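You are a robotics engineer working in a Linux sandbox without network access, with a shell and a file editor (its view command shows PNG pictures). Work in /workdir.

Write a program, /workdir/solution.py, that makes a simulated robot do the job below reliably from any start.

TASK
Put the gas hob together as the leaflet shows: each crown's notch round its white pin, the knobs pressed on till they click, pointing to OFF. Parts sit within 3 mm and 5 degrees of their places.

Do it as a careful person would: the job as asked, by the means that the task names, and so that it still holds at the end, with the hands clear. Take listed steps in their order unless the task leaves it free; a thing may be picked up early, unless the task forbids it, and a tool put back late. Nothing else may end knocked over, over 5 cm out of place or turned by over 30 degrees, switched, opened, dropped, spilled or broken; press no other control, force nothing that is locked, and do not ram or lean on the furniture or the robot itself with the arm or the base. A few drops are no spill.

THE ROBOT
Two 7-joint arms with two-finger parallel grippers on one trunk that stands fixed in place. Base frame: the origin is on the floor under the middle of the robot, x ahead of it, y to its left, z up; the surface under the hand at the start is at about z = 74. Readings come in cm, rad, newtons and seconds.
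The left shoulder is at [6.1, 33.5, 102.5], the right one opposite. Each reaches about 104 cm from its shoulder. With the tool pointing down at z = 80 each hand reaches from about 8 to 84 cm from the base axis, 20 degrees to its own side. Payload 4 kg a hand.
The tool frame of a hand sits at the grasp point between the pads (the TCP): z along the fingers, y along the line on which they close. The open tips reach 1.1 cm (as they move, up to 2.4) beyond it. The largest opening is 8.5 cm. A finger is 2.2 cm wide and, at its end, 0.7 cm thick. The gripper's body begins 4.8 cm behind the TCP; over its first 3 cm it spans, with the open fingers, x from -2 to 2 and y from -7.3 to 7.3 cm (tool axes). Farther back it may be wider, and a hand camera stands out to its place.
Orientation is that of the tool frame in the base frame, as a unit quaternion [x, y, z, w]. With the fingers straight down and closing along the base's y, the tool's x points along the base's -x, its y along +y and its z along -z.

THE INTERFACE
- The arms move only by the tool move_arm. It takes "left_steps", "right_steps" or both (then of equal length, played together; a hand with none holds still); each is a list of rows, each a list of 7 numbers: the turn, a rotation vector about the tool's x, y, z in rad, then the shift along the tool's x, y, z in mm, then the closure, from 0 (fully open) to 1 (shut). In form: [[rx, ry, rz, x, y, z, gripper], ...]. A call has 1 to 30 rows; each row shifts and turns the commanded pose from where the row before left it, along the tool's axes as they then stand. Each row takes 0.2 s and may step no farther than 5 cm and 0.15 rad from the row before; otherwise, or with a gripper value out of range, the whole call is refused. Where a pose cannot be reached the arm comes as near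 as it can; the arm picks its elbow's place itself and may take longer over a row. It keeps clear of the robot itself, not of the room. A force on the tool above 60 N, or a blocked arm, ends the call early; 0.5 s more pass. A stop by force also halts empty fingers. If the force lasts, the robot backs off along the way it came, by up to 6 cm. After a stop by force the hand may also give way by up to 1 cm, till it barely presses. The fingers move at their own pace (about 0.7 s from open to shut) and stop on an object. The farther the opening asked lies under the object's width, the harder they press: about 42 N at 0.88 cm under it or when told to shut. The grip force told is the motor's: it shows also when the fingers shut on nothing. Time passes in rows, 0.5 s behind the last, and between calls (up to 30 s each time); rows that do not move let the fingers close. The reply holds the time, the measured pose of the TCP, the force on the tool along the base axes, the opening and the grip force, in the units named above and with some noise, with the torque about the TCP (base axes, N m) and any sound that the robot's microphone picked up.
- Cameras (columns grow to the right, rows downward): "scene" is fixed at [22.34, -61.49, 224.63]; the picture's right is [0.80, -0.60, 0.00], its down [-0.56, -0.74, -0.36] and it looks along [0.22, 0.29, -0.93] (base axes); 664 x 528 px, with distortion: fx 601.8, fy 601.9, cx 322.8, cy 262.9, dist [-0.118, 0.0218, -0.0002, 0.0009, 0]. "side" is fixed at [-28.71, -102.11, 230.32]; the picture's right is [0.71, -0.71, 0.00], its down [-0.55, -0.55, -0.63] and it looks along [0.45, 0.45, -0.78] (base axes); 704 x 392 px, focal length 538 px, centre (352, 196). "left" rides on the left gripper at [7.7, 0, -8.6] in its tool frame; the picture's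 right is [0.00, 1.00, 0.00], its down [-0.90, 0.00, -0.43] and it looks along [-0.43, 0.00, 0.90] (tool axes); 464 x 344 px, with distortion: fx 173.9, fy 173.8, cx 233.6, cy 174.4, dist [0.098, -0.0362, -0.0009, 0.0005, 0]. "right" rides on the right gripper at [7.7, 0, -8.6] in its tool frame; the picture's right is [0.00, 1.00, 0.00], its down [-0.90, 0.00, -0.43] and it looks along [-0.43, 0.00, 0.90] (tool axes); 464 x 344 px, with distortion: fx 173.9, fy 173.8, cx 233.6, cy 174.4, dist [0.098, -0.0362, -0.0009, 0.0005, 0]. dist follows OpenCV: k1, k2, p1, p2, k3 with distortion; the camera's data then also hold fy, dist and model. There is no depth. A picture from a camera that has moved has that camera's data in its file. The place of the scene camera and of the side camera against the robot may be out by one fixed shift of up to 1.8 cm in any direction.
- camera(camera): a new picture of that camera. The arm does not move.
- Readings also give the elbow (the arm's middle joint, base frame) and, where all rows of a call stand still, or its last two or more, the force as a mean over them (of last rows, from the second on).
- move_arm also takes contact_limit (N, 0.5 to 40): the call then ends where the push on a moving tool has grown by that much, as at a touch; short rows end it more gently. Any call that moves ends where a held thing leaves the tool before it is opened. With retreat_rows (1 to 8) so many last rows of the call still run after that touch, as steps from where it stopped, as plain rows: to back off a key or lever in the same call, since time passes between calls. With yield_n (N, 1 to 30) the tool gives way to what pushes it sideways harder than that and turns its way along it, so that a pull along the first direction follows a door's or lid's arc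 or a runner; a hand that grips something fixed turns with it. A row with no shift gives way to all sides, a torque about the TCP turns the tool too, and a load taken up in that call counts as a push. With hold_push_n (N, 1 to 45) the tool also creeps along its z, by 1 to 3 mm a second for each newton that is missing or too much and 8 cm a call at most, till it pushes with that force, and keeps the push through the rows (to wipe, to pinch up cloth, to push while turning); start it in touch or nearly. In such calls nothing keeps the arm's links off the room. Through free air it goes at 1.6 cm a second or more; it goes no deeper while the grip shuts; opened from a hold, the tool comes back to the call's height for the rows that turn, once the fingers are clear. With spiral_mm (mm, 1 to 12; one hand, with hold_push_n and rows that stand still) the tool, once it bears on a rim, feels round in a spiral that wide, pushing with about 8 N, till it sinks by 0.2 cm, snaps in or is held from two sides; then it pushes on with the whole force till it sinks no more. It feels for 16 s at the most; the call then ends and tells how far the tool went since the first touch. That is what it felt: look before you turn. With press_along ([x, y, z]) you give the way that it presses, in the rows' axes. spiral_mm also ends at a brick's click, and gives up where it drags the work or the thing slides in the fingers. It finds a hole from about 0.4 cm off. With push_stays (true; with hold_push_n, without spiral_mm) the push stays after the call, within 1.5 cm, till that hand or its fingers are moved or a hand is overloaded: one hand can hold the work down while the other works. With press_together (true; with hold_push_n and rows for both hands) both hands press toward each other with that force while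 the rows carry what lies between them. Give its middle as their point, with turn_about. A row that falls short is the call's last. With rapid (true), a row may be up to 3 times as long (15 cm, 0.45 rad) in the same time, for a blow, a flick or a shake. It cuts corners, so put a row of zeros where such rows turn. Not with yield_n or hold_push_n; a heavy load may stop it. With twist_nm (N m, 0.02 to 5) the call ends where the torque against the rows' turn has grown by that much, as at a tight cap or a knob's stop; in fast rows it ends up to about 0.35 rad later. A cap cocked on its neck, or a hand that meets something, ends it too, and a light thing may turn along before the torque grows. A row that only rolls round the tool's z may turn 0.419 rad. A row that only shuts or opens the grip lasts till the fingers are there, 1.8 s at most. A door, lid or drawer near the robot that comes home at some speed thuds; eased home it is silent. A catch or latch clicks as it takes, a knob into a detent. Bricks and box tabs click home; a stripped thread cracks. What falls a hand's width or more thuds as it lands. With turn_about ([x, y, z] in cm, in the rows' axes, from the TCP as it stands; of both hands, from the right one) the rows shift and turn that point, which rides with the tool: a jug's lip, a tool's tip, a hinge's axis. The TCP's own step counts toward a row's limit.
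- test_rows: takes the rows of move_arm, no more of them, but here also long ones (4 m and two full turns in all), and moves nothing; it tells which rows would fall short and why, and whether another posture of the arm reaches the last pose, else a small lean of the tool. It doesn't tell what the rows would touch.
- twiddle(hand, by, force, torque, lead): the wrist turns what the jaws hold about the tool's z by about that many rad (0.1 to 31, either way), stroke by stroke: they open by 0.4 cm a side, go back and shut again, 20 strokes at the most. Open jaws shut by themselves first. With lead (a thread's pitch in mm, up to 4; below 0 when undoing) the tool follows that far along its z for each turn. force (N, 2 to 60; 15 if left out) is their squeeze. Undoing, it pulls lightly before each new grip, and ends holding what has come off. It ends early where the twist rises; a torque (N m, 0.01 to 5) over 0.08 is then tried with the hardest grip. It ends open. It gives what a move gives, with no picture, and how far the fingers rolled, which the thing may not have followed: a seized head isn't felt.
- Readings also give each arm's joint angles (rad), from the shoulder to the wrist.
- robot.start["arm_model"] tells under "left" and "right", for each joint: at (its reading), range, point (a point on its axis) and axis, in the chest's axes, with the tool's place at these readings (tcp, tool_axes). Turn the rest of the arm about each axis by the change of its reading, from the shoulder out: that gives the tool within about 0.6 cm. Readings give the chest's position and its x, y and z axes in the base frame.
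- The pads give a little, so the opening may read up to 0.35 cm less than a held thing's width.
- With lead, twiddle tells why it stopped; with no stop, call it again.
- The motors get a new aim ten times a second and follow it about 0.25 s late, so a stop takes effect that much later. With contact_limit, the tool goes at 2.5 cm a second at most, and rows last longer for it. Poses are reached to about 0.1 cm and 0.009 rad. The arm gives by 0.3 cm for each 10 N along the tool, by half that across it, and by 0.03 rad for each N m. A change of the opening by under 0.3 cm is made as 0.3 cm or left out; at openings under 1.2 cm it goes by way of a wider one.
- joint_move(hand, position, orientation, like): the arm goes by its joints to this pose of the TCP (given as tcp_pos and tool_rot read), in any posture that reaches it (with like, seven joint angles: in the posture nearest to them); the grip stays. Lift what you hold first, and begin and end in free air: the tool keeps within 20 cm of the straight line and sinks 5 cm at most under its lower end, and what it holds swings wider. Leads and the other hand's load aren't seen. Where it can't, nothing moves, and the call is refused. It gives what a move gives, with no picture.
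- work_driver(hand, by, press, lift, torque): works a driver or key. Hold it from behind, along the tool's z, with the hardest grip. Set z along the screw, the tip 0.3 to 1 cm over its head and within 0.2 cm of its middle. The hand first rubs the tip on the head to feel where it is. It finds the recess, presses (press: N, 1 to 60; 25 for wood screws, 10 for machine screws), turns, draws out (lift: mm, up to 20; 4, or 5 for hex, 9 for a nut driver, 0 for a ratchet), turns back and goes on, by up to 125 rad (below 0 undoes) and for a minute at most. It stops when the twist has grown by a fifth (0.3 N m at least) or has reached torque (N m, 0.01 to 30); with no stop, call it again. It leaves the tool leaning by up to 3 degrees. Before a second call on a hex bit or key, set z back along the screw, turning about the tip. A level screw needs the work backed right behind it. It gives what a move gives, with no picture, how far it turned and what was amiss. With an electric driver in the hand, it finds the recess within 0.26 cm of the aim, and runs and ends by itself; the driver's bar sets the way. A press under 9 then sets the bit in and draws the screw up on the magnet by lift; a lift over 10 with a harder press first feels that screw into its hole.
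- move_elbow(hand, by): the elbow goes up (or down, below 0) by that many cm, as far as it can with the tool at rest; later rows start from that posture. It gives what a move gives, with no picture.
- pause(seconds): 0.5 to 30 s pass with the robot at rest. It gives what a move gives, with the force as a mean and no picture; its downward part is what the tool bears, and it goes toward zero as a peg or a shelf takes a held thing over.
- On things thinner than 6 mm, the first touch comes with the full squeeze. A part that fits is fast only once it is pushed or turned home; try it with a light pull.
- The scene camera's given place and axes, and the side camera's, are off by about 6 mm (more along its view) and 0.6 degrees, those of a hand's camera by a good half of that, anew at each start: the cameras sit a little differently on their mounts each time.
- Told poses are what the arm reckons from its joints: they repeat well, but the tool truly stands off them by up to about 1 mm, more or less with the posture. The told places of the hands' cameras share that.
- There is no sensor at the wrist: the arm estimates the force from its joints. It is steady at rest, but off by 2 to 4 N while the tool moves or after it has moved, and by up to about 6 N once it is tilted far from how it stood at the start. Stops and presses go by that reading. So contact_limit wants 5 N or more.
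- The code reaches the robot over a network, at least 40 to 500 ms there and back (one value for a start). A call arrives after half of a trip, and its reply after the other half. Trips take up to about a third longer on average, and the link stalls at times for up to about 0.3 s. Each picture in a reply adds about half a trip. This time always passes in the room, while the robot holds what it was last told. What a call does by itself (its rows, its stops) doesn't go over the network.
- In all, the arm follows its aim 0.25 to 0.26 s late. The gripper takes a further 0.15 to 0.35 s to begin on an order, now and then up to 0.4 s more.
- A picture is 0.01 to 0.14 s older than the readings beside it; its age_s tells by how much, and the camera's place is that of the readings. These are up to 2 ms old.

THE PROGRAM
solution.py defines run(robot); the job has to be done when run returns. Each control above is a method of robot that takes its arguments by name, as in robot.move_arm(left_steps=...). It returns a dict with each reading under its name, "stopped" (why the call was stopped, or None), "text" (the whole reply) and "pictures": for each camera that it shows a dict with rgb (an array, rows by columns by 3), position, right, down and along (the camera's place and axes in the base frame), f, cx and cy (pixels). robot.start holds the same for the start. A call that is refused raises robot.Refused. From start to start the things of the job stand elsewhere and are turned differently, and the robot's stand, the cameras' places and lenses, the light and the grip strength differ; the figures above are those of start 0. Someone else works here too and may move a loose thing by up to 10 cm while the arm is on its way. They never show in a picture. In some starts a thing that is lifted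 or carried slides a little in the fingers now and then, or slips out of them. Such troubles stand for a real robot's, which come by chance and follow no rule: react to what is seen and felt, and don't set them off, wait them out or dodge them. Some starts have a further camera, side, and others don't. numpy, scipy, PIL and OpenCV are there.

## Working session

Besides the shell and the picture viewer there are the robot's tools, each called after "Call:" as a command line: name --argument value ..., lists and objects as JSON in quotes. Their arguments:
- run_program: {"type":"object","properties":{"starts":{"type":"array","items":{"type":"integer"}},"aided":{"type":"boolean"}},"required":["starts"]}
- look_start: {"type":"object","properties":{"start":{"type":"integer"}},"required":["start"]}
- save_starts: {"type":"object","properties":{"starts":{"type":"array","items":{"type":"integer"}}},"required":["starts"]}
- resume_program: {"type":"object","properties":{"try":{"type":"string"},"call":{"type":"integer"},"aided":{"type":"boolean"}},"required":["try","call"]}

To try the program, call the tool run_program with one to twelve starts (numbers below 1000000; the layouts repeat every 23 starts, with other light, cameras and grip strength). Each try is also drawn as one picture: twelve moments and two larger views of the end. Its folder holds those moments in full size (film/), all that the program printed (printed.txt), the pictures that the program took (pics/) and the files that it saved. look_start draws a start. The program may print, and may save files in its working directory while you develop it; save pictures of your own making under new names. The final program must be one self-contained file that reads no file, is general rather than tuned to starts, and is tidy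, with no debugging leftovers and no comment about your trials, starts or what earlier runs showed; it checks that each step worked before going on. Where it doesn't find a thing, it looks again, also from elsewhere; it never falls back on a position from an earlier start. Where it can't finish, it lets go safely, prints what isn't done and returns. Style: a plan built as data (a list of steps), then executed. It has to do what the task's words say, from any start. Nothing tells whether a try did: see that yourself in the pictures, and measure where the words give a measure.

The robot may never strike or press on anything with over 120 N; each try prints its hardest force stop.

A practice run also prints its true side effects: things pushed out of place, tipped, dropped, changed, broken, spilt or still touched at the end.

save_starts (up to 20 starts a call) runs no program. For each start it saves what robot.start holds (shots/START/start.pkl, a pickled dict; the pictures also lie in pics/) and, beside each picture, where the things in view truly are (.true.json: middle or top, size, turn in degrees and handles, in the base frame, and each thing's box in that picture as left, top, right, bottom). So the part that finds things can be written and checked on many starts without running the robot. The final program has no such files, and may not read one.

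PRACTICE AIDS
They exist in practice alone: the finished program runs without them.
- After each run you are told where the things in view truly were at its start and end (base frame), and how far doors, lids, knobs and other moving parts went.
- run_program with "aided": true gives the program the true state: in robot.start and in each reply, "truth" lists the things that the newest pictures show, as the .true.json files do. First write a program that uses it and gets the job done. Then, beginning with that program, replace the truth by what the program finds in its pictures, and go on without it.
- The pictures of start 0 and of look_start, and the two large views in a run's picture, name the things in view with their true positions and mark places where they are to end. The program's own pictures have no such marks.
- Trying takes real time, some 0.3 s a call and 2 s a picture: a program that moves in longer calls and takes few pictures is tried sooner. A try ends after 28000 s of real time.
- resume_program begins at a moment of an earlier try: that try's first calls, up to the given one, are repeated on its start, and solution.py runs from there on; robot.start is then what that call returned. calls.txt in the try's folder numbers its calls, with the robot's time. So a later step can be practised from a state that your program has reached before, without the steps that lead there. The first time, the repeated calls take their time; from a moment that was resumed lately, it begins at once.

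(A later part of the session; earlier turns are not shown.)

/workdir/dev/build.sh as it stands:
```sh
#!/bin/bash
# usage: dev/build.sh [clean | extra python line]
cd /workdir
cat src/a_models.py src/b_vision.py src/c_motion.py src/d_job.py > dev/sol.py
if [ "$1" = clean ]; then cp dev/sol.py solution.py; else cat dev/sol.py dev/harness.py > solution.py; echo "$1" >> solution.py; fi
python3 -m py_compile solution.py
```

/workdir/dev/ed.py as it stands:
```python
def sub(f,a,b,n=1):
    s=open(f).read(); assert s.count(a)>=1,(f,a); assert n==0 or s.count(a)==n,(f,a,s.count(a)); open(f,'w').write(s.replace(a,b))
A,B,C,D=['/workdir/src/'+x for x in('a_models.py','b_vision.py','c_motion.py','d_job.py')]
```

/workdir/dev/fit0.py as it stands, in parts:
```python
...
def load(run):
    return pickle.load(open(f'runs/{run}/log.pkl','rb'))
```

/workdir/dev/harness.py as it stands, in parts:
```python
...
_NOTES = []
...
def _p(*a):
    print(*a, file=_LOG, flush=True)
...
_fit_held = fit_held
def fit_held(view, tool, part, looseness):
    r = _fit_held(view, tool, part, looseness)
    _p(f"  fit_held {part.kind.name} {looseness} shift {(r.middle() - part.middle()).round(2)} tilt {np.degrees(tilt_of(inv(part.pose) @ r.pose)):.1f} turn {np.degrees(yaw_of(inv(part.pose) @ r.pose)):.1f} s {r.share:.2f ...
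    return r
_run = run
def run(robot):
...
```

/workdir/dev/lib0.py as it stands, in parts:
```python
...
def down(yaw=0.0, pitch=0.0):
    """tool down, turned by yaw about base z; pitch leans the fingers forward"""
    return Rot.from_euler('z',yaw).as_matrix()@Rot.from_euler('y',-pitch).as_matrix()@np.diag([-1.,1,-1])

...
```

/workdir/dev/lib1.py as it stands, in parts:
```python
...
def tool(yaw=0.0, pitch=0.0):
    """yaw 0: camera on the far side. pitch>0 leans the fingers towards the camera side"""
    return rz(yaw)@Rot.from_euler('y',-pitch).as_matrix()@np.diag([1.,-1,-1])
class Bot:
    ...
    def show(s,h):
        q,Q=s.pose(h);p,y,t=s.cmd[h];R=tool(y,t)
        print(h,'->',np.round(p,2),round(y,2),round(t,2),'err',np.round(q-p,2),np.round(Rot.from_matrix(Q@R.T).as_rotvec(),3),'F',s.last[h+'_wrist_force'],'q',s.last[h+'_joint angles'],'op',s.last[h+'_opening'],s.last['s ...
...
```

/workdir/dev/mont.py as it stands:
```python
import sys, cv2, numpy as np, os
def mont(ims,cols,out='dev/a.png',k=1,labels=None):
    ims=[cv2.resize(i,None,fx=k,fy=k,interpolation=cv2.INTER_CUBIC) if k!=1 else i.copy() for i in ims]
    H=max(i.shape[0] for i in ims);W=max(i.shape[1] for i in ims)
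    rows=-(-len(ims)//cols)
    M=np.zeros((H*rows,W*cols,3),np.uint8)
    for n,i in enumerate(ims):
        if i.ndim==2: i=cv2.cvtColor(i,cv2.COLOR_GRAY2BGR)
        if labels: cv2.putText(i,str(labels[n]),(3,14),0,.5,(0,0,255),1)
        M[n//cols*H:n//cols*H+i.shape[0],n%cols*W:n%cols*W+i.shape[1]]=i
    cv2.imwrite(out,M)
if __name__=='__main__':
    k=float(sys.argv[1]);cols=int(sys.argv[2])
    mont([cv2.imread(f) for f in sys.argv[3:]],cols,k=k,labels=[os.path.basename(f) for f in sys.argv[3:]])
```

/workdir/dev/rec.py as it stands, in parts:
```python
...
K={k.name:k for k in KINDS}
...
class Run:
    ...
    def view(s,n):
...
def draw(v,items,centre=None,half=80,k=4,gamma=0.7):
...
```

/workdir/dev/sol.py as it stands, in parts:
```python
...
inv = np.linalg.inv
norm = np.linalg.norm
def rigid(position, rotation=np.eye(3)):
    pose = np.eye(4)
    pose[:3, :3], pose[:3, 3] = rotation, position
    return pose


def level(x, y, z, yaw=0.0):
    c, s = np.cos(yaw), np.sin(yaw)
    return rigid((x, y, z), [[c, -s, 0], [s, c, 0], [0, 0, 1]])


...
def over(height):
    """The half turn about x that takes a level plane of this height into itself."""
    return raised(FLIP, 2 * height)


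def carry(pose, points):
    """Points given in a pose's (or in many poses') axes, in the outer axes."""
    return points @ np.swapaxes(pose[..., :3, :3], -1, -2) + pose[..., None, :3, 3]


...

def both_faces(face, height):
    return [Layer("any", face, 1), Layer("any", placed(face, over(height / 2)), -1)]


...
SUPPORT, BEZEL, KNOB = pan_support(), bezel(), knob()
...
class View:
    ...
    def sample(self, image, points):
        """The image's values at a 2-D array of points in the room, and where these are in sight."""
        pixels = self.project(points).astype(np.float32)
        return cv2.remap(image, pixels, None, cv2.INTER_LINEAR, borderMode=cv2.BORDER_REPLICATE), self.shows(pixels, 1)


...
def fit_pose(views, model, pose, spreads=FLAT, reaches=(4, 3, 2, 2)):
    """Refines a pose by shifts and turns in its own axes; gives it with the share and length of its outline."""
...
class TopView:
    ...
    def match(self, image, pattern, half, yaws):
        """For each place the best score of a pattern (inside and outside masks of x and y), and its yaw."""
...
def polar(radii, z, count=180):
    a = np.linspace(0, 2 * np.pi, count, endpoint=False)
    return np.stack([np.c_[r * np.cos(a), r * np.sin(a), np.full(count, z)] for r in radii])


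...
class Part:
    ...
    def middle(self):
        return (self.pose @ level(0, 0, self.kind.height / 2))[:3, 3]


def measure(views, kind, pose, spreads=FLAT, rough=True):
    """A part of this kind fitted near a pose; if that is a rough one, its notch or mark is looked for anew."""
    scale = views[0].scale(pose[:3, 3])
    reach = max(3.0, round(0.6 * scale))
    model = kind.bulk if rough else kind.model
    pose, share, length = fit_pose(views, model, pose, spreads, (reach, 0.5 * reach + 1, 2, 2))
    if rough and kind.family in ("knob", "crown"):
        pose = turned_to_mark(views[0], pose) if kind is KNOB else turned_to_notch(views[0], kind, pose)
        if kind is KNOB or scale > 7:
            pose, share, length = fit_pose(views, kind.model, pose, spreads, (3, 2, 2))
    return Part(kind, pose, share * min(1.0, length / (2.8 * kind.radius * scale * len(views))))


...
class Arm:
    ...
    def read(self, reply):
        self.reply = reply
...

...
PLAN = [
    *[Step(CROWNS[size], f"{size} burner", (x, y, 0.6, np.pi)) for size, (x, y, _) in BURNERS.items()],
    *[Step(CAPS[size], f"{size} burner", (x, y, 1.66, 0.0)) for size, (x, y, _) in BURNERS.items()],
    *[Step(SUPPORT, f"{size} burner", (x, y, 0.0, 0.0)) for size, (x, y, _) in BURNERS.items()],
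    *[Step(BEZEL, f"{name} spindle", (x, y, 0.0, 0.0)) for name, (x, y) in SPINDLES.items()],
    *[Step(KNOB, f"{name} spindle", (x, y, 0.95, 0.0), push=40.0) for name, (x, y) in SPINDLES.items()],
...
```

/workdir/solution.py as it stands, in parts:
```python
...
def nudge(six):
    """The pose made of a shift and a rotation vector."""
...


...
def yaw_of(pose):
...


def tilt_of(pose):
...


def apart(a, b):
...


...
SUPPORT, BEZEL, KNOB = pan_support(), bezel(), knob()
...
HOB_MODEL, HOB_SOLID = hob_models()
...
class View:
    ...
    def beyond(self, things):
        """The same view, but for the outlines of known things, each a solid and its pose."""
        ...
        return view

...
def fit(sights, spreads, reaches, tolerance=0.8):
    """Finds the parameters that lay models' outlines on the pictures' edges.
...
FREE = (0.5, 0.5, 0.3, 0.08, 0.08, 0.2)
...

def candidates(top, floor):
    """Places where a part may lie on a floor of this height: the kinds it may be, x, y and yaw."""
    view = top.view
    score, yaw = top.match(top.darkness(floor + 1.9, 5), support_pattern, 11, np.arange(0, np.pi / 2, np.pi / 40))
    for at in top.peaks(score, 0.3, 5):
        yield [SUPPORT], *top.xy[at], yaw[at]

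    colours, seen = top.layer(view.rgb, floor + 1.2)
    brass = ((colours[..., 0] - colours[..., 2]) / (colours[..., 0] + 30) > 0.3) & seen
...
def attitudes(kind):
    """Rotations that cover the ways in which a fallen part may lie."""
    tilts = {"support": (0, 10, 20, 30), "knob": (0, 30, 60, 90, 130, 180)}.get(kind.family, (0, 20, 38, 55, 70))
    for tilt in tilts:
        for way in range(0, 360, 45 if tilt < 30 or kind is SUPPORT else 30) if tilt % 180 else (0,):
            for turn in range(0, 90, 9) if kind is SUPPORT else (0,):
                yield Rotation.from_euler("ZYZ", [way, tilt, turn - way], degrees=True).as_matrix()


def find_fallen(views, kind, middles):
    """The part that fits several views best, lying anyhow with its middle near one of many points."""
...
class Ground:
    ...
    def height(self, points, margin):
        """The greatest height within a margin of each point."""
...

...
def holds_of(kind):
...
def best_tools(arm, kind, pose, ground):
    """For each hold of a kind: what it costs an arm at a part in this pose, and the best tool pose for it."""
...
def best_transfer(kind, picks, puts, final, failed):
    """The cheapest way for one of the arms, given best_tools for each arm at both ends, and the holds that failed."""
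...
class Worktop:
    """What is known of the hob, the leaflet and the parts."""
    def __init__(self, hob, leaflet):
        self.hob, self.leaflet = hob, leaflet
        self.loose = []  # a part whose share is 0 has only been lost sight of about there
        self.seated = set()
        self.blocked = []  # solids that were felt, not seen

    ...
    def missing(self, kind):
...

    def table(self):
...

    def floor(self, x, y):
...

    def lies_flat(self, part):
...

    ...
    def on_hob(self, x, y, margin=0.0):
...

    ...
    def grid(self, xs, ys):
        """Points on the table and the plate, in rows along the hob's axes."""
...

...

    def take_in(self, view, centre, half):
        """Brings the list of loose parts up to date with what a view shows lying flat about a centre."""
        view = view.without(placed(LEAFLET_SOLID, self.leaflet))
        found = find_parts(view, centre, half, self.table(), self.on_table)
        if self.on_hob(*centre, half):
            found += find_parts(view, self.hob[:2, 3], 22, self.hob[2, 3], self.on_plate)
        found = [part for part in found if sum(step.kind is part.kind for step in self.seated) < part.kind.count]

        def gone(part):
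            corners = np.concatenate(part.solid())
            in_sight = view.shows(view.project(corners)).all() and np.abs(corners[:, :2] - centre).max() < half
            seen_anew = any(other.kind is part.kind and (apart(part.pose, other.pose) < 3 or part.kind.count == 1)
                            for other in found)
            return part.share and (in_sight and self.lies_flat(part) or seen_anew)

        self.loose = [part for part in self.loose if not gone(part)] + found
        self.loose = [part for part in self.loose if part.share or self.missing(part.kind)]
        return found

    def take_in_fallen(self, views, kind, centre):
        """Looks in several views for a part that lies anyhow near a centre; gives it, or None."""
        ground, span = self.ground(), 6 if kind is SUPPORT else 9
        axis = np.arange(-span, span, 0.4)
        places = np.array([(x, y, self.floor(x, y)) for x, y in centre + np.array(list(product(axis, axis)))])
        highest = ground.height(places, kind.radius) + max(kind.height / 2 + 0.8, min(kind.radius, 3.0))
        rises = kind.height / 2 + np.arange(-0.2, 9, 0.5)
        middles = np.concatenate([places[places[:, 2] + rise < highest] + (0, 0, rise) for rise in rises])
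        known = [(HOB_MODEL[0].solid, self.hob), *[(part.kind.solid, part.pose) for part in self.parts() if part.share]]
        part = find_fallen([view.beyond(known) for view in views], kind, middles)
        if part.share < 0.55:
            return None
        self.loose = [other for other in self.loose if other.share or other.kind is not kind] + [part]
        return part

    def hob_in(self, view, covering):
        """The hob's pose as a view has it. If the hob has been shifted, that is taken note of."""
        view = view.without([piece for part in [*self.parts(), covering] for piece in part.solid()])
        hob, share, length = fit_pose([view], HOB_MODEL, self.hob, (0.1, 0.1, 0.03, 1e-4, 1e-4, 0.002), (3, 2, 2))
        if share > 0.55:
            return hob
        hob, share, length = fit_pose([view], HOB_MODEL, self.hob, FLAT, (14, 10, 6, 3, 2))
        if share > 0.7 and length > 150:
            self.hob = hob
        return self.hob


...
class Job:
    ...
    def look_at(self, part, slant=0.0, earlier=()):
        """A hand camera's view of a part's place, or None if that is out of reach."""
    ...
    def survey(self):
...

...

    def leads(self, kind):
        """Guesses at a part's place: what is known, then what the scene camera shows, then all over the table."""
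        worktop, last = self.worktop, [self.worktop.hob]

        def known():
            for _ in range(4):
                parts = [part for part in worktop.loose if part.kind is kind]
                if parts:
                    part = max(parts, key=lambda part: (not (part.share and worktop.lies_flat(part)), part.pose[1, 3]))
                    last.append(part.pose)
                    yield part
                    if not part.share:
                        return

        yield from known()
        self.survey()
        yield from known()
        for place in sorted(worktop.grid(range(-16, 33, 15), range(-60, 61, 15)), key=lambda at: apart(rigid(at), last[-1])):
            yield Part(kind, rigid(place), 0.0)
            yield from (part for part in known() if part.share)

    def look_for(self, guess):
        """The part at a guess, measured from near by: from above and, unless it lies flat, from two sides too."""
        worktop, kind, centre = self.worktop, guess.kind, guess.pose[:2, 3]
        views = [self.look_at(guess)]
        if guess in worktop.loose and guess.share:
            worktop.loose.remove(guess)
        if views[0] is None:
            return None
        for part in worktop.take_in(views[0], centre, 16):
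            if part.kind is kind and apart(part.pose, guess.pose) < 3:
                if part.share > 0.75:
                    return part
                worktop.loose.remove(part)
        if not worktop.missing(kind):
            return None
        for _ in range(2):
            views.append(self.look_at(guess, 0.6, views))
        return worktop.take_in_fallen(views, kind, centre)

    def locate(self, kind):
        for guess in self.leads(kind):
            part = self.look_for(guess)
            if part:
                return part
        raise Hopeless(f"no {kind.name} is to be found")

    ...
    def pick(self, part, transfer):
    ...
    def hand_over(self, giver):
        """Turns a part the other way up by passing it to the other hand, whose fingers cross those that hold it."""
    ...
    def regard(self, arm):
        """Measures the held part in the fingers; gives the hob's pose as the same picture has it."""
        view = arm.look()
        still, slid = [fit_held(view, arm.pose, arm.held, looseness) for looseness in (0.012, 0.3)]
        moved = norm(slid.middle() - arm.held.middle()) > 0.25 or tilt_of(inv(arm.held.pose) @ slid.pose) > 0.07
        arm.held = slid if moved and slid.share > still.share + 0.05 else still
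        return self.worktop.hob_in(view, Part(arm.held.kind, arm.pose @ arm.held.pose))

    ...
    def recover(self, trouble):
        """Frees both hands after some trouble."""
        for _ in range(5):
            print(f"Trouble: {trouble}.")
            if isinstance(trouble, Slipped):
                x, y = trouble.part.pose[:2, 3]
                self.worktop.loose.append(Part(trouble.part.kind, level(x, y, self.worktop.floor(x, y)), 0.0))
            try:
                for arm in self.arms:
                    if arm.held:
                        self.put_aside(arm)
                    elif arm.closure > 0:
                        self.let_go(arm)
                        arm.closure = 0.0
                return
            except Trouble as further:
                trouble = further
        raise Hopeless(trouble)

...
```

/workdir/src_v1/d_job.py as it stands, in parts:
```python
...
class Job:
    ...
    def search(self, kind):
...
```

View /workdir/runs/013_start1/film.png

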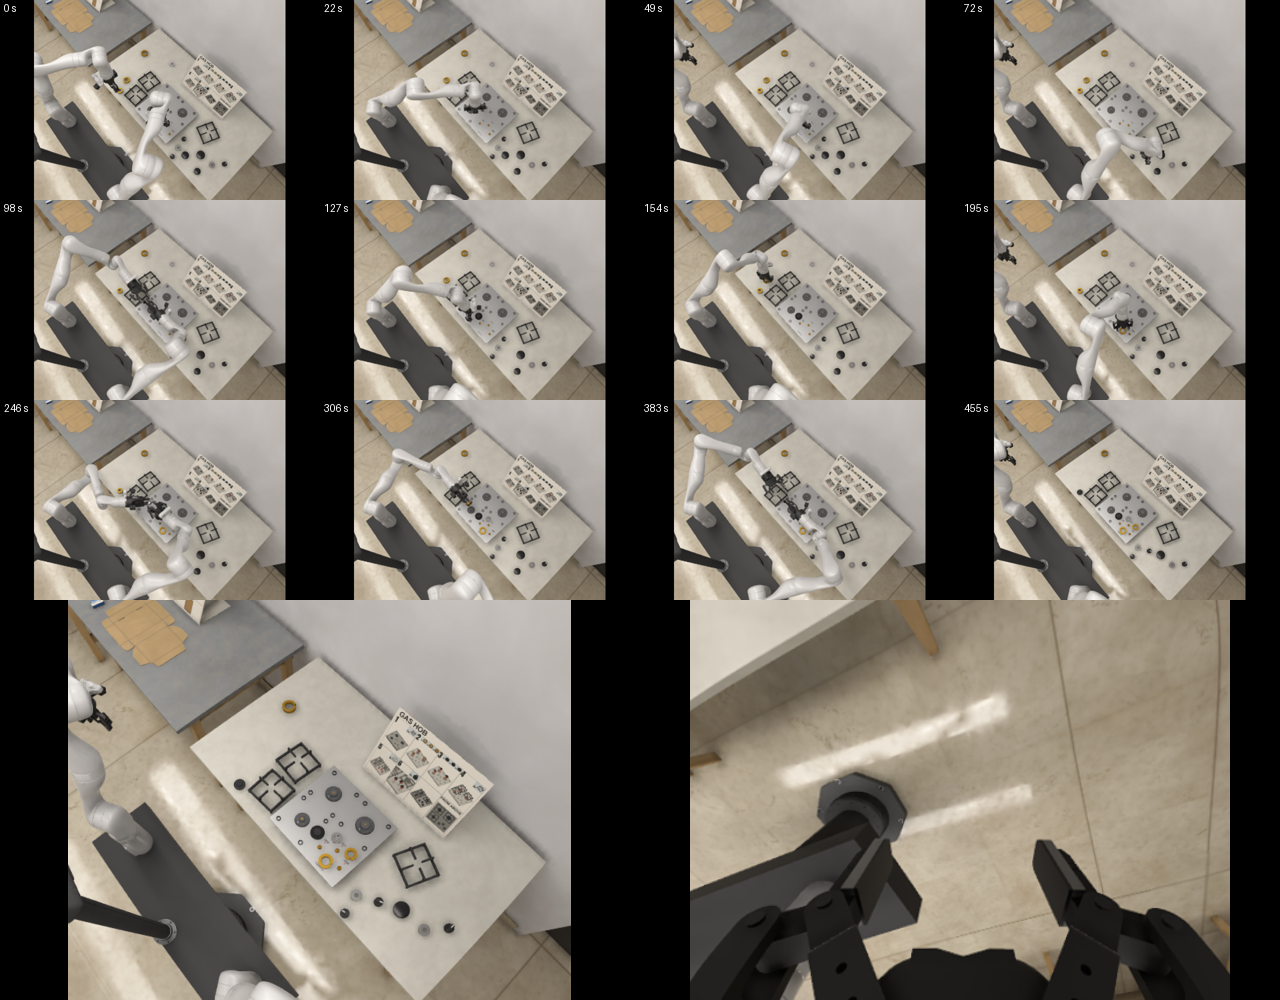

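```bash
cd /workdir; cat > dev/x5.py <<'E'
from rec import *
from mont import mont
ims=[];L=[]
r=Run(13,1)
for n in r.notes:
    if n[0]=='upturned':
        v=r.view(n[1]); c=Part(K[n[2]],n[3]).middle()
        ims.append(draw(v,[],c,half=45,k=3,gamma=0.7));L.append(f'{n[2]} {n[1]}')
mont([ims[i] for j in range(3) for i in range(j,len(ims),3)],len(ims)//3,labels=[L[i] for j in range(3) for i in range(j,len(ims),3)])
E
python3 dev/x5.py; grep -E "^< (regard|let_go)|^!" runs/013_start1/trace.txt | cut -c1-250
```

```text
< regard ([ 65.02 -10.1   77.97] yaw -0.31) held <medium cap [57.75 -9.43 81.26] yaw 149.8 tilt 179.4 s 0.99> in hand [-0.203  0.008  1.317] truth [57.7, -9.4, 80.6] yaw -88.0 tilt 179 ERR [ 0.05 -0.03 -0.04] dyaw  cpu 0.1
< let_go <medium cap [58.03 -9.11 79.33] yaw 150.2 tilt 179.9 s 1.00> truth [58.0, -9.0, 78.7] yaw -88.0 tilt 180 ERR [ 0.03 -0.11 -0.07] dyaw  cpu 0.0
< regard ([ 65.06 -10.08  78.02] yaw -0.17) held <medium crown [ 53.05 -19.    81.47] yaw -72.5 tilt 179.6 s 0.40> in hand [ 0.126 -0.002  1.096] truth [53.0, -18.9, 80.6] yaw -164.0 tilt 180 ERR [ 0.05 -0.1   0.07] dyaw -178.5 cpu 0.1
< let_go <medium crown [ 52.94 -19.09  79.69] yaw -75.1 tilt 179.9 s 1.00> truth [52.9, -19.0, 78.8] yaw -167.0 tilt 180 ERR [ 0.04 -0.1   0.09] dyaw -178.1 cpu 0.0
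< regard ([ 65.07 -10.06  78.05] yaw -0.16) held <bezel [ 61.96 -14.7   80.92] yaw -14.7 tilt 179.5 s 0.61> in hand [0.52  0.004 1.433] truth [61.9, -14.9, 80.2] yaw -67.0 tilt 180 ERR [0.06 0.19 0.27] dyaw  cpu 0.1
< let_go <bezel [ 61.98 -15.08  79.12] yaw -15.1 tilt 179.7 s 1.00> truth [61.9, -15.3, 78.5] yaw -67.0 tilt 180 ERR [0.08 0.22 0.17] dyaw  cpu 0.0
< regard ([ 65.07 -10.04  78.03] yaw -0.20) held <small crown [ 60.61 -22.91  81.24] yaw -157.4 tilt 175.3 s 0.35> in hand [-0.152 -0.001  1.594] truth [61.0, -23.0, 80.3] yaw 121.0 tilt 176 ERR [-0.33  0.07  0.15] dyaw 171.6 cpu 0.1
< let_go <small crown [ 60.94 -23.08  79.7 ] yaw -149.8 tilt 179.7 s 1.00> truth [61.4, -23.1, 78.8] yaw 128.0 tilt 180 ERR [-0.47  0.03  0.1 ] dyaw 172.2 cpu 0.0
< regard ([ 65.03 -10.08  77.98] yaw -0.25) held <small cap [49.13 27.03 77.11] yaw 44.5 tilt 179.4 s 1.00> in hand [-0.078  0.016  1.426] truth [49.1, 27.0, 76.5] yaw -145.0 tilt 180 ERR [ 0.04  0.02 -0.09] dyaw  cpu 0.0
< let_go <small cap [49.16 26.99 75.33] yaw 45.0 tilt 179.8 s 1.00> truth [49.2, 27.0, 74.7] yaw -145.0 tilt 180 ERR [-0.04 -0.01 -0.07] dyaw  cpu 0.0
! pick: the knob is no longer where it was
```

View /workdir/dev/a.png

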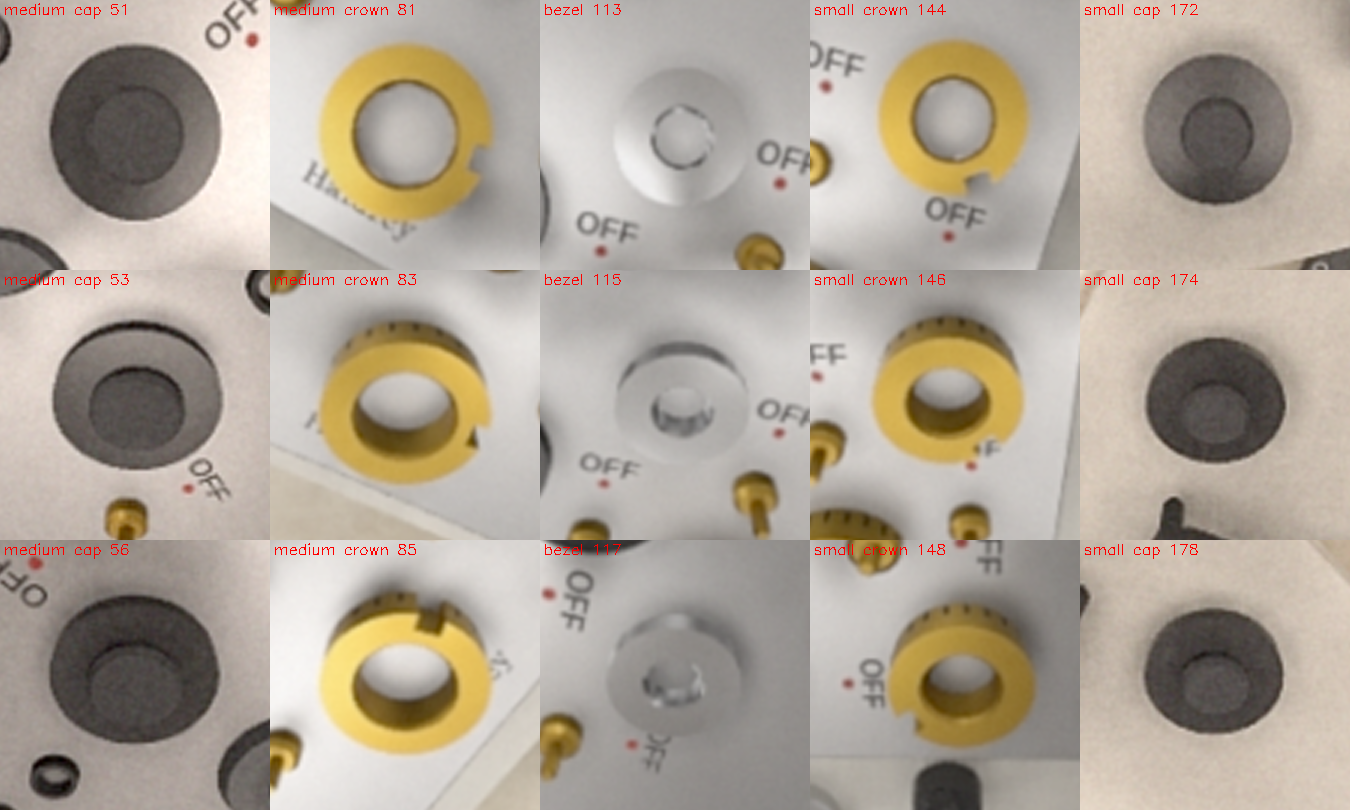

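```bash
cd /workdir; cat > dev/x6.py <<'E'
from rec import *
from mont import mont
ims=[];L=[]
r=Run(13,1)
for n in r.notes:
    if n[0]=='regard' and 'cap' not in n[2]:
        v=r.view(n[1]); k=K[n[2]]; p=v.tool@n[3]
        ims.append(draw(v,[(k.model[1:],p,(0,0,255))],Part(k,p).middle(),half=50,k=3,gamma=0.7));L.append(f'{n[2]} {n[1]}')
for n in r.notes:
    if n[0]=='upturned' and n[2]=='bezel':
        v=r.view(n[1]); c=Part(K[n[2]],n[3]).middle()
        ims.append(draw(v,[],c,half=30,k=5,gamma=1));L.append(f'up {n[2]} {n[1]}')
t=r.trace.split('\n')
for st in (0,9):
  r=Run(12,st);t=r.trace.split('\n');cnt=0
  for i,l in enumerate(t):
    if l.startswith('< look_for <bezel'):
        n=int(re.findall(r'#(\d+) camera','\n'.join(t[:i]))[-1]); c=np.array(list(map(float,re.search(r'\[(.*?)\]',l).group(1).split())))
        ims.append(draw(r.view(n),[],c+(0,0,.9),half=30,k=5,gamma=1));L.append(f'{st} {n}')
mont(ims[:12],4,labels=L)
E
python3 dev/x6.py
```

```text
(no output)
```

View /workdir/dev/a.png

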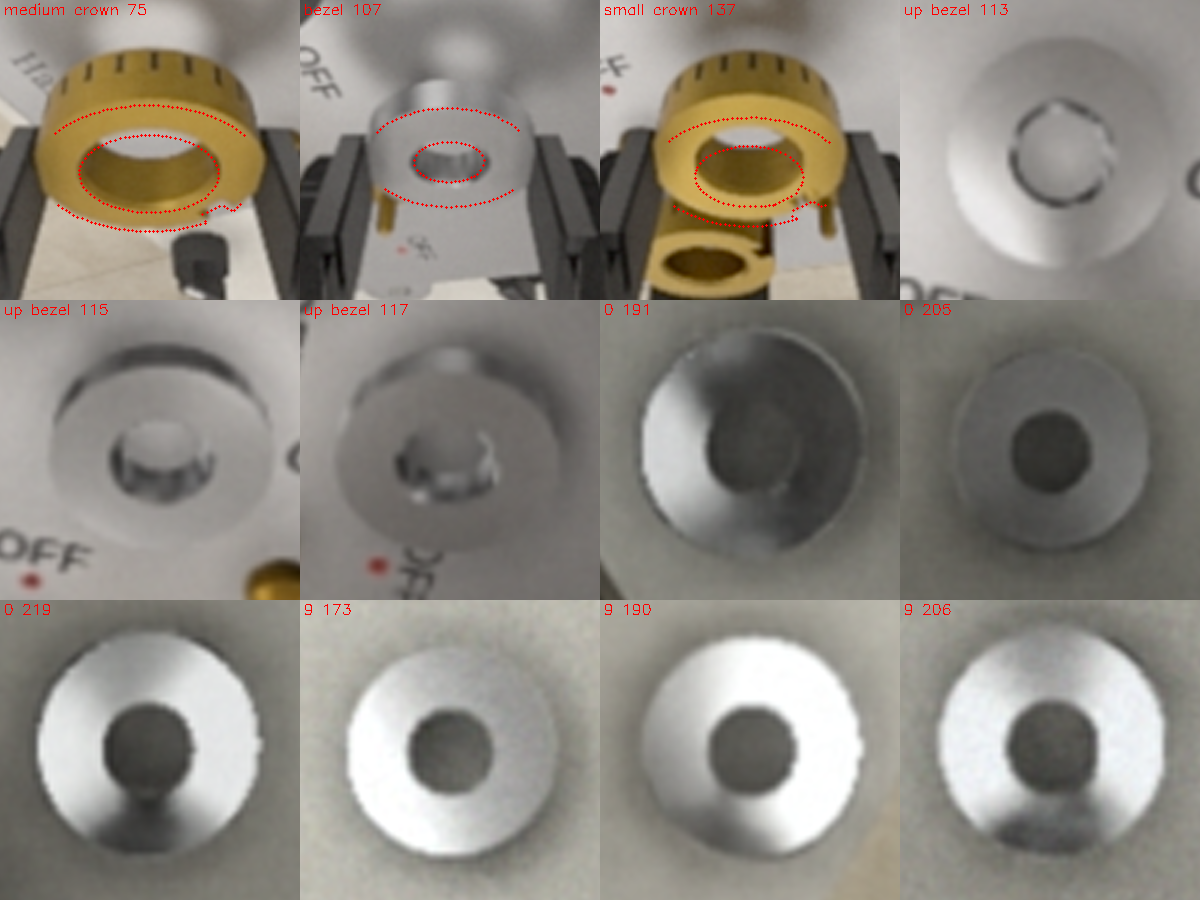

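```bash
cd /workdir; cat > dev/t_up.py <<'E'
from rec import *
from mont import mont
import sys
def samples():
    for run,sts in ((11,(4,6,7,8,9,11,12,13,14,15,16,17)),(12,(0,9,4,11)),(13,(1,)),*[(int(a.split('_')[0]),(int(a.split('_')[1]),)) for a in sys.argv[1:]]):
        for st in sts:
            r=Run(run,st)
            for n in r.notes:
                if n[0]=='inspect' and PLAN[n[2]].kind.family in('bezel','cap','crown'):
                    s=PLAN[n[2]]
                    if r.calls[n[1]-1][0]!='camera': continue
                    yield f'{run}_{st}_{n[1]}',r.view(n[1]),s.kind,n[3]@level(*s.seat),(run,st,n[2])==(12,0,3)
                if n[0]=='upturned' and K[n[2]].family in('bezel','cap','crown'):
                    k=K[n[2]]; v=r.view(n[1]); p=n[3]@over(0.88 if k.family=='cap' else k.height/2)
                    p=measure([v],k,p).pose
                    yield f'{run}_{st}_{n[1]}',v,k,p,True
if __name__=='__main__':
    S=[(n,v,k,fit_pose([v],k.model,p,(.2,.2,.001,1e-4,1e-4,.01),(3,2,2))[0],u) for n,v,k,p,u in samples()]
    pickle.dump([(n,v,k.name,p,u) for n,v,k,p,u in S],open('/tmp/up.pkl','wb'))
    ims=[];L=[]
    B=[s for s in S if s[2] is BEZEL]
    for n,v,k,pose,u in B[:-3][::2][:21]+B[-3:]:
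        cam=(inv(pose)@v.pose)[:3,3]; sl=np.degrees(np.arctan2(np.hypot(*cam[:2]),cam[2]))
        a=np.arctan2(cam[1],cam[0])+np.linspace(-1,1,300)
        zs=np.linspace(1.5,-0.4,95)
        pts=np.stack([np.c_[(k.radius)*np.cos(a),(k.radius)*np.sin(a),np.full(300,z)] for z in zs])
        im,_=v.sample(v.raw,carry(pose,pts)); im=np.ascontiguousarray(im[...,::-1])
        ims.append(im);L.append(f'{n} {sl:.0f} {u}')
    mont(ims,4,labels=L)
E
python3 dev/t_up.py
```

```text
(no output)
```

View /workdir/dev/a.png

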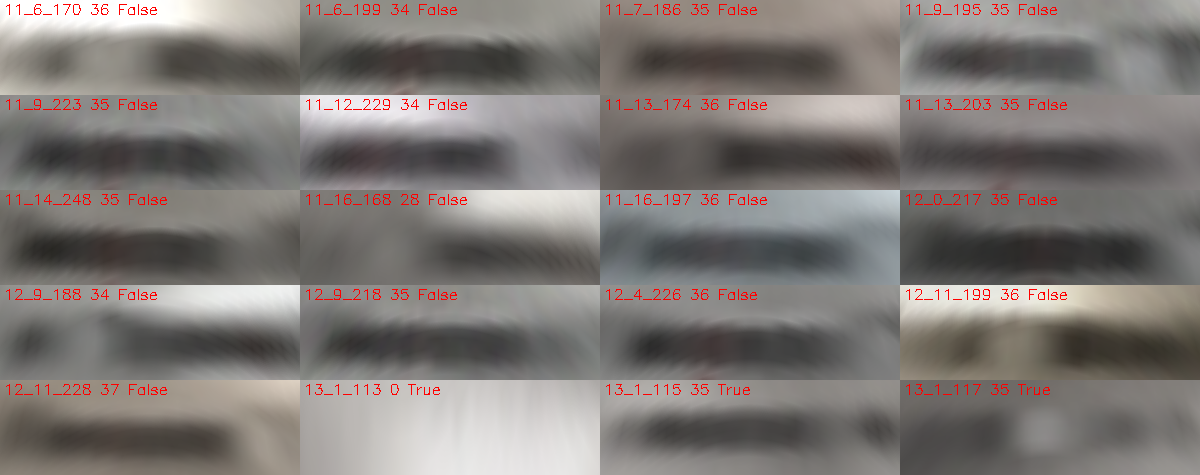

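```bash
cd /workdir; python3 - <<'E'
import sys; sys.path.insert(0,'dev')
from ed import *
sub(B,'''def measure(views, kind''','''def port_marks(view, part):
    """How clearly a crown's flame ports show in the lower and in the upper half of the wall that faces the camera."""
    camera = (inv(part.pose) @ view.pose)[:3, 3]
    marks = []
    for z in (0.52, 1.08):
        points = polar([part.kind.radius - 0.03], z)[0]
        grey, seen = view.sample(view.tones["dark"], carry(part.pose, points)[None])
        facing = np.maximum(points[:, :2] @ camera[:2] / part.kind.radius / norm(camera) - 0.25, 0) * seen[0]
        ripple = grey[0] - uniform_filter1d(grey[0], len(points) // PORTS, mode="wrap")
        marks.append(abs(np.fft.fft(ripple * facing)[PORTS]))
    return np.array(marks)


def spigot_mark(view, part):
    """How sharp an edge a cap's face shows where its spigot would be if it lay upside down."""
    radii = part.kind.radius - 1.2 + np.linspace(-0.6, 0.6, 25)
    grey, _ = view.sample(view.tones["dark"], carry(part.pose, polar(radii, 2 * CAP_WAIST)))
    sectors = grey.reshape(len(radii), 12, -1).mean(2)
    return np.median(np.abs(sectors - uniform_filter1d(sectors, 9, axis=0))[8:-8].max(0) / (sectors.mean(0) + 10))


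def measure(views, kind''')
sub(A,'''def both_faces(''','''PORTS = 22
CAP_WAIST = 0.88  # the height of the middle of a cap's rim


def both_faces(''')
E
dev/build.sh; cat > dev/t_up2.py <<'E'
from rec import *
S=[(n,v,K[k],p,u) for n,v,k,p,u in pickle.load(open('/tmp/up.pkl','rb'))]
print('crown up', np.sort([ (lambda m:m[0]/m[1])(port_marks(v,Part(k,p))) for n,v,k,p,u in S if k.family=='crown' and not u]).round(2))
print('crown down', [ (n,port_marks(v,Part(k,p)).round(1)) for n,v,k,p,u in S if k.family=='crown' and u])
print('cap insp up', np.sort([spigot_mark(v,Part(k,p)) for n,v,k,p,u in S if k.family=='cap' and not u]).round(3))
print('cap down', [(n,round(spigot_mark(v,Part(k,p)),3)) for n,v,k,p,u in S if k.family=='cap' and u])
out=[]
for run,st in [(12,s) for s in (0,9,4,11)]+[(11,s) for s in (4,6,7,8,9,11,12,13,14,15,16,17)]:
    r=Run(run,st);t=r.trace.split('\n')
    for i,l in enumerate(t):
        m=re.match(r'< (?:look_for|locate) <(\w+ cap) \[(.*?)\]',l)
        if m:
            n=int(re.findall(r'#(\d+) camera','\n'.join(t[:i]))[-1]); c=np.array(list(map(float,m.group(2).split())))
            out.append((round(float(spigot_mark(r.view(n),Part(K[m.group(1)],rigid(c)))),3),run,st,n))
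print([o[0] for o in sorted(out)],sorted(out)[-3:])
# port frequency
F=0
for n,v,k,p,u in S:
    if k.family=='crown' and not u:
        camera=(inv(p)@v.pose)[:3,3];pts=polar([k.radius-.03],1.08)[0];g,seen=v.sample(v.tones['dark'],carry(p,pts)[None])
        f=np.maximum(pts[:,:2]@camera[:2]/k.radius/norm(camera)-.25,0);F=F+abs(np.fft.fft((g[0]-uniform_filter1d(g[0],8,mode='wrap'))*f))[15:30]
print(dict(zip(range(15,30),F.round())))
E
python3 dev/t_up2.py
```

```text
crown up [0.01 0.02 0.02 0.03 0.03 0.04 0.04 0.05 0.05 0.05 0.06 0.06 0.07 0.07 0.08 0.1  0.1  0.13 0.14 0.15 0.22 0.27 0.28 0.33 0.33 0.34 0.34 0.34 0.36 0.36 0.57 0.76 0.76 0.78 0.84 0.87 0.87 0.88 0.89
 0.89 0.94 0.97 0.99 1.08 1.2  1.36 3.82]
crown down [('13_1_81', array([0., 0.])), ('13_1_83', array([42.5,  1.2])), ('13_1_85', array([7.7, 6.6])), ('13_1_144', array([0., 0.])), ('13_1_146', array([40.4,  1. ])), ('13_1_148', array([58.6,  2.5]))]
cap insp up [0.007 0.008 0.008 0.008 0.011 0.011 0.012 0.012 0.012 0.012 0.012 0.013 0.013 0.013 0.013 0.013 0.014 0.014 0.014 0.014 0.014 0.015 0.015 0.015 0.016 0.016 0.016 0.017 0.018 0.018 0.019 0.019 0.021
 0.022 0.022 0.024 0.026]
cap down [('12_0_113', np.float32(0.065)), ('13_1_51', np.float32(0.11)), ('13_1_53', np.float32(0.144)), ('13_1_56', np.float32(0.071)), ('13_1_172', np.float32(0.155)), ('13_1_174', np.float32(0.08)), ('13_1_178', np.float32(0.069))]
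[0.007, 0.008, 0.008, 0.008, 0.008, 0.008, 0.009, 0.009, 0.009, 0.01, 0.01, 0.01, 0.01, 0.01, 0.011, 0.011, 0.011, 0.011, 0.012, 0.012, 0.013, 0.013, 0.013, 0.013, 0.013, 0.013, 0.014, 0.014, 0.014, 0.014, 0.015, 0.015, 0.015, 0.015, 0.015, 0.016, 0.016, 0.016, 0.017, 0.017, 0.017, 0.017, 0.017, 0.017, 0.017, 0.018, 0.019, 0.019, 0.02, 0.02, 0.02, 0.021, 0.021, 0.021, 0.022, 0.022, 0.023, 0.024, 0.025, 0.025, 0.025, 0.031, 0.106] [(0.025, 12, 9, 112), (0.031, 11, 9, 68), (0.106, 12, 0, 100)]
{15: np.float64(277.0), 16: np.float64(309.0), 17: np.float64(327.0), 18: np.float64(405.0), 19: np.float64(562.0), 20: np.float64(730.0), 21: np.float64(910.0), 22: np.float64(1079.0), 23: np.float64(1111.0), 24: np.float64(983.0), 25: np.float64(755.0), 26: np.float64(522.0), 27: np.float64(411.0), 28: np.float64(374.0), 29: np.float64(338.0)}
```

```bash
cd /workdir; python3 - <<'E'
import sys; sys.path.insert(0,'dev')
from ed import *
s=open(B).read()
a=s.index('def port_marks');b=s.index('def spigot_mark')
s=s[:a]+'''def port_marks(view, part):
    """How clearly a crown's flame ports show in the lower and in the upper half of the wall that faces the camera."""
    camera = (inv(part.pose) @ view.pose)[:3, 3]
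    normals = polar([1.0], 0.0)[0]
    facing = np.maximum(normals @ camera / norm(camera) - 0.25, 0) * np.clip(8 * (0.94 - normals[:, 0]), 0, 1)
    wall = np.concatenate([polar([part.kind.radius - 0.03], z) for z in (0.52, 1.08)])
    grey, seen = view.sample(view.tones["dark"], carry(part.pose, wall))
    ripple = grey - uniform_filter1d(grey, len(normals) // PORTS, mode="wrap")
    return np.abs(np.fft.fft(ripple * facing * seen)[:, PORTS])


'''+s[b:]
open(B,'w').write(s)
E
dev/build.sh; python3 dev/t_up2.py | head -3
```

```text
crown up [0.01 0.01 0.02 0.02 0.02 0.03 0.03 0.03 0.04 0.04 0.05 0.06 0.07 0.07 0.07 0.07 0.08 0.1  0.1  0.13 0.15 0.15 0.17 0.21 0.22 0.24 0.27 0.28 0.33 0.33 0.33 0.34 0.34 0.34 0.36 0.36 0.36 0.4  0.5
 0.62 0.71 0.77 0.78 0.83 0.97 1.35 4.1 ]
crown down [('13_1_81', array([0., 0.])), ('13_1_83', array([43.5,  1.2])), ('13_1_85', array([13.7,  1.3])), ('13_1_144', array([0., 0.])), ('13_1_146', array([41.7,  1. ])), ('13_1_148', array([60.1,  2.6]))]
```

```bash
cd /workdir; cat > dev/x7.py <<'E'
from rec import *
from mont import mont
S=[(n,v,K[k],p,u) for n,v,k,p,u in pickle.load(open('/tmp/up.pkl','rb'))]
R=[(port_marks(v,Part(k,p)),n,v,k,p) for n,v,k,p,u in S if k.family=='crown' and not u]
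R.sort(key=lambda r:-r[0][0]/r[0][1])
print([ (r[0].round(0).tolist()) for r in R])
mont([draw(v,[(k.model[:1],p,(0,0,255))],p[:3,3]+(0,0,.8),half=40,k=3) for m,n,v,k,p in R[:8]],4,labels=[f'{r[1]} {r[0].round(1)}' for r in R[:8]])
E
python3 dev/x7.py
```

```text
[[1.0, 0.0], [2.0, 1.0], [1.0, 1.0], [1.0, 1.0], [5.0, 7.0], [0.0, 1.0], [1.0, 2.0], [0.0, 0.0], [2.0, 3.0], [1.0, 4.0], [3.0, 9.0], [4.0, 12.0], [2.0, 5.0], [4.0, 12.0], [4.0, 11.0], [5.0, 15.0], [0.0, 1.0], [2.0, 7.0], [3.0, 11.0], [1.0, 4.0], [3.0, 12.0], [1.0, 3.0], [2.0, 10.0], [1.0, 7.0], [3.0, 15.0], [3.0, 19.0], [4.0, 27.0], [1.0, 12.0], [4.0, 34.0], [4.0, 38.0], [2.0, 24.0], [3.0, 40.0], [5.0, 65.0], [2.0, 22.0], [3.0, 43.0], [2.0, 40.0], [2.0, 31.0], [2.0, 53.0], [2.0, 52.0], [1.0, 37.0], [2.0, 47.0], [0.0, 1.0], [1.0, 36.0], [1.0, 49.0], [0.0, 8.0], [1.0, 45.0], [1.0, 49.0]]
```

View /workdir/dev/a.png

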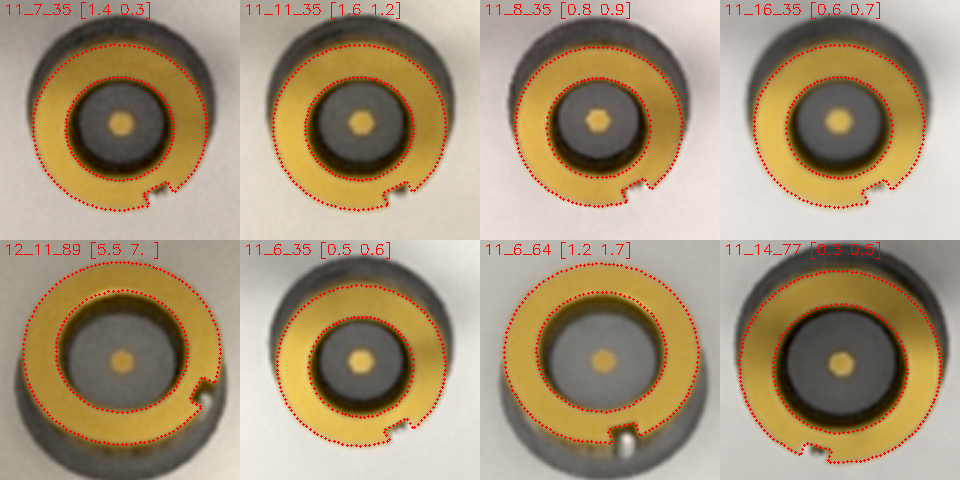

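```bash
cd /workdir; python3 - <<'E'
import sys; sys.path.insert(0,'dev')
from ed import *
sub(B,'''def measure(views, kind''','''def turned_as_seen(views, part):
    """A crown or a cap, whose outline is the same either way up, the way up that its markings show."""
    if part.kind.family == "crown":
        lower, upper = sum(port_marks(view, part) for view in views)
        if lower > 2 * upper + 3:
            return replace(part, pose=part.pose @ over(part.kind.height / 2))
    if part.kind.family == "cap" and np.mean([spigot_mark(view, part) for view in views]) > 0.045:
        return replace(part, pose=part.pose @ over(CAP_WAIST))
    return part


def measure(views, kind''')
sub(B,'''    tilts = {"support": (0, 10, 20, 30),''','''    tilts = {"support": (0, 10, 20, 30, 180),''')
s=open(B).read()
a=s.index('def fit_held');b=s.index('def candidates')
s=s[:a]+'''def fit_held(view, tool, part):
    """A held part, its pose in tool axes, fitted anew: it may have slid, swung or turned between the pads."""
    kind = part.kind
    middle = rigid(part.middle())
    to_camera = inv(view.pose) @ tool

    def fitted(looseness, reaches, x=0.0, z=0.0):
        def pose(p):
            return level(x, 0, z) @ middle @ nudge([*p[:5], 0]) @ inv(middle) @ part.pose @ level(0, 0, 0, p[5])

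        spreads = (looseness, 0.03, looseness, 0.003, 0.2 * looseness, 0.1 if kind.family == "crown" else 0.003)
        params, share, _ = fit([(view, kind.model, lambda p: to_camera @ pose(p))], spreads, reaches)
        return Part(kind, pose(params), share)

    still, slid = fitted(0.012, (4, 3, 2, 2)), fitted(0.3, (10, 7, 4, 2, 2))
    if max(still.share, slid.share) < 0.7:
        further = [fitted(0.3, (5, 4, 2, 2), x, z) for x, z in product((-0.8, -0.4, 0, 0.4, 0.8), (0, 0.5))]
        slid = max([slid, *further], key=lambda other: other.share - 0.1 * norm(other.middle() - part.middle()))
    moved = norm(slid.middle() - part.middle()) > 0.25 or tilt_of(inv(part.pose) @ slid.pose) > 0.07
    return slid if moved and slid.share > still.share + 0.05 else still


'''+s[b:]
open(B,'w').write(s)
sub(D,'''        still, slid = [fit_held(view, arm.pose, arm.held, looseness) for looseness in (0.012, 0.3)]
        moved = norm(slid.middle() - arm.held.middle()) > 0.25 or tilt_of(inv(arm.held.pose) @ slid.pose) > 0.07
        arm.held = slid if moved and slid.share > still.share + 0.05 else still
''','''        arm.held = fit_held(view, arm.pose, arm.held)
''')
sub(D,'''        self.blocked = []  # solids''','''        self.fallen = set()  # kinds of which a part may lie anyhow
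        self.blocked = []  # solids''')
s=open(D).read()
a=s.index('    def take_in_fallen');b=s.index('    def hob_in')
s=s[:a]+'''    def take_in_fallen(self, views, kind, centre, likely):
        """Looks in several views for a part that lies anyhow near a centre, a likely one first; gives it, or None."""
        known = [(HOB_MODEL[0].solid, self.hob), *[(part.kind.solid, part.pose) for part in self.parts() if part.share]]
        views = [view.beyond(known) for view in views]
        part = likely and measure(views, kind, likely.pose, FREE, rough=False)
        if not part or part.share < 0.8:
            axis = np.arange(-1, 1, 0.045) * (6 if kind is SUPPORT else 9)
            places = np.array([(x, y, self.floor(x, y)) for x, y in centre + np.array(list(product(axis, axis)))])
            highest = self.ground().height(places, kind.radius) + max(kind.height / 2 + 0.8, min(kind.radius, 3.0))
            rises = kind.height / 2 + np.arange(-0.2, 9, 0.5)
            middles = np.concatenate([places[places[:, 2] + rise < highest] + (0, 0, rise) for rise in rises])
            part = find_fallen(views, kind, middles)
        if part.share < 0.55:
            return None
        part = turned_as_seen(views, part)
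        if self.lies_flat(part):
            part = measure(views[:1], kind, level(*part.pose[:2, 3], self.floor(*part.pose[:2, 3]), yaw_of(part.pose)))
        self.loose = [other for other in self.loose if other.share or other.kind is not kind] + [part]
        return part

'''+s[b:]
a=s.index('    def leads');b=s.index('    def locate')
s=s[:a]+'''    def leads(self, kind):
        """Guesses at a part's place: what is known, then what the scene camera shows, then all over the table."""
        worktop = self.worktop

        def lost():
            return [part for part in worktop.loose if part.kind is kind and not part.share]

        def seen():
            for _ in range(3):
                parts = [part for part in worktop.loose if part.kind is kind and part.share]
                yield from sorted(parts, key=lambda part: (worktop.lies_flat(part), -part.pose[1, 3]))[:1]

        last = next((part.pose for part in [*lost(), *seen()]), worktop.hob)
        yield from lost()
        if not lost():
            yield from seen()
        self.survey()
        places = sorted(worktop.grid(range(-16, 33, 15), range(-60, 61, 15)), key=lambda at: apart(rigid(at), last))
        for count, place in enumerate(places):
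            if not lost() or count > 5:
                yield from seen()
            yield Part(kind, rigid(place), 0.0)

    def look_for(self, guess):
        """The part at a guess, measured from near by: from above and, unless it surely lies flat, from two sides too."""
        worktop, kind = self.worktop, guess.kind
        views = [self.look_at(guess)]
        if guess in worktop.loose and guess.share:
            worktop.loose.remove(guess)
        if views[0] is None:
            return None
        found = worktop.take_in(views[0], guess.pose[:2, 3], 16)
        part = next((part for part in found if part.kind is kind and apart(part.pose, guess.pose) < 3), None)
        if part and part.share > 0.75 and kind not in worktop.fallen:
            return part
        if not part and not worktop.missing(kind):
            return None
        for _ in range(2):
            views.append(self.look_at(part or guess, 0.9, views))
        if part:
            worktop.loose.remove(part)
        return worktop.take_in_fallen(views, kind, (part or guess).pose[:2, 3], part)

'''+s[b:]
open(D,'w').write(s)
sub(D,'''                x, y = trouble.part.pose[:2, 3]
                self.worktop.loose.append(Part(trouble.part.kind, level(x, y, self.worktop.floor(x, y)), 0.0))
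''','''                self.worktop.lose(trouble.part)
''')
sub(D,'''    def take_in(self''','''    def lose(self, part):
        """Takes note that a part has fallen from where it was."""
        x, y = part.pose[:2, 3]
        self.loose.append(Part(part.kind, level(x, y, self.floor(x, y)), 0.0))
        self.fallen.add(part.kind)

    def take_in(self''')
s=open('dev/harness.py').read()
a=s.index('def fit_held');b=s.index('_run = run')
s=s[:a]+'''def fit_held(view, tool, part):
    r = _fit_held(view, tool, part)
    _p(f"  fit_held {part.kind.name} shift {(r.middle() - part.middle()).round(2)} tilt {np.degrees(tilt_of(inv(part.pose) @ r.pose)):.1f} turn {np.degrees(yaw_of(inv(part.pose) @ r.pose)):.1f} s {r.share:.2f}")
    return r
'''+s[b:]
open('dev/harness.py','w').write(s)
E
cat > dev/exp_flip.py <<'E'
_holds_at = holds_at
_EXP = [True]
def holds_at(point, yaws, width, slack, final=True, leans=(0, 10, 20, 30, 40, 50, -10, -20)):
    return _holds_at(point, yaws, width, slack, final, (*leans, -20) if len(leans) == 6 and _EXP else leans)
def _looks(job, part, tag):
    views = []
    for slant in (0, 0.9, 0.9):
        views.append(job.look_at(part, slant, views)); _NOTES.append((tag, len(job.robot.calls), part.kind.name, part.pose.copy()))
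def _flip(job, kind):
    part = job.locate(kind)
    if kind is BEZEL: _looks(job, part, "upright")
    ground = job.worktop.ground(without=part)
    picks = {arm: best_tools(arm, kind, part.pose, ground) for arm in job.arms}
    tr = best_transfer(kind, picks, picks, False, job.failed)
    job.pick(part, tr); job.hand_over(tr.arm)
    part = job.worktop.loose[-1]
    _looks(job, part, "upturned")
    return part
_work = Job.work
_spots = Worktop.free_spots
def work(job):
    Worktop.free_spots = lambda self, kind, ground: [s for s in _spots(self, kind, ground) if not self.on_hob(*s[:2])] or _spots(self, kind, ground)
    flipped = []
    for kind in _KINDS:
        for _ in range(3):
            try: flipped.append(_flip(job, kind)); break
            except Trouble as t: job.recover(t)
    Worktop.free_spots = _spots
    _EXP.clear(); holds_of.cache_clear()
    for part in flipped:
        job.worktop.loose = [p for p in job.worktop.loose if p.kind is not part.kind or apart(p.pose, part.pose) > 3]
        job.worktop.lose(Part(part.kind, level(2, -2, 0) @ part.pose))
    _p("=== normal work")
    _work(job)
Job.work = work
E
dev/build.sh; cat dev/exp_flip.py >> solution.py; echo '_KINDS=[CAPS["medium"],CROWNS["large"],BEZEL,KNOB]' >> solution.py
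```

```text
(no output)
```

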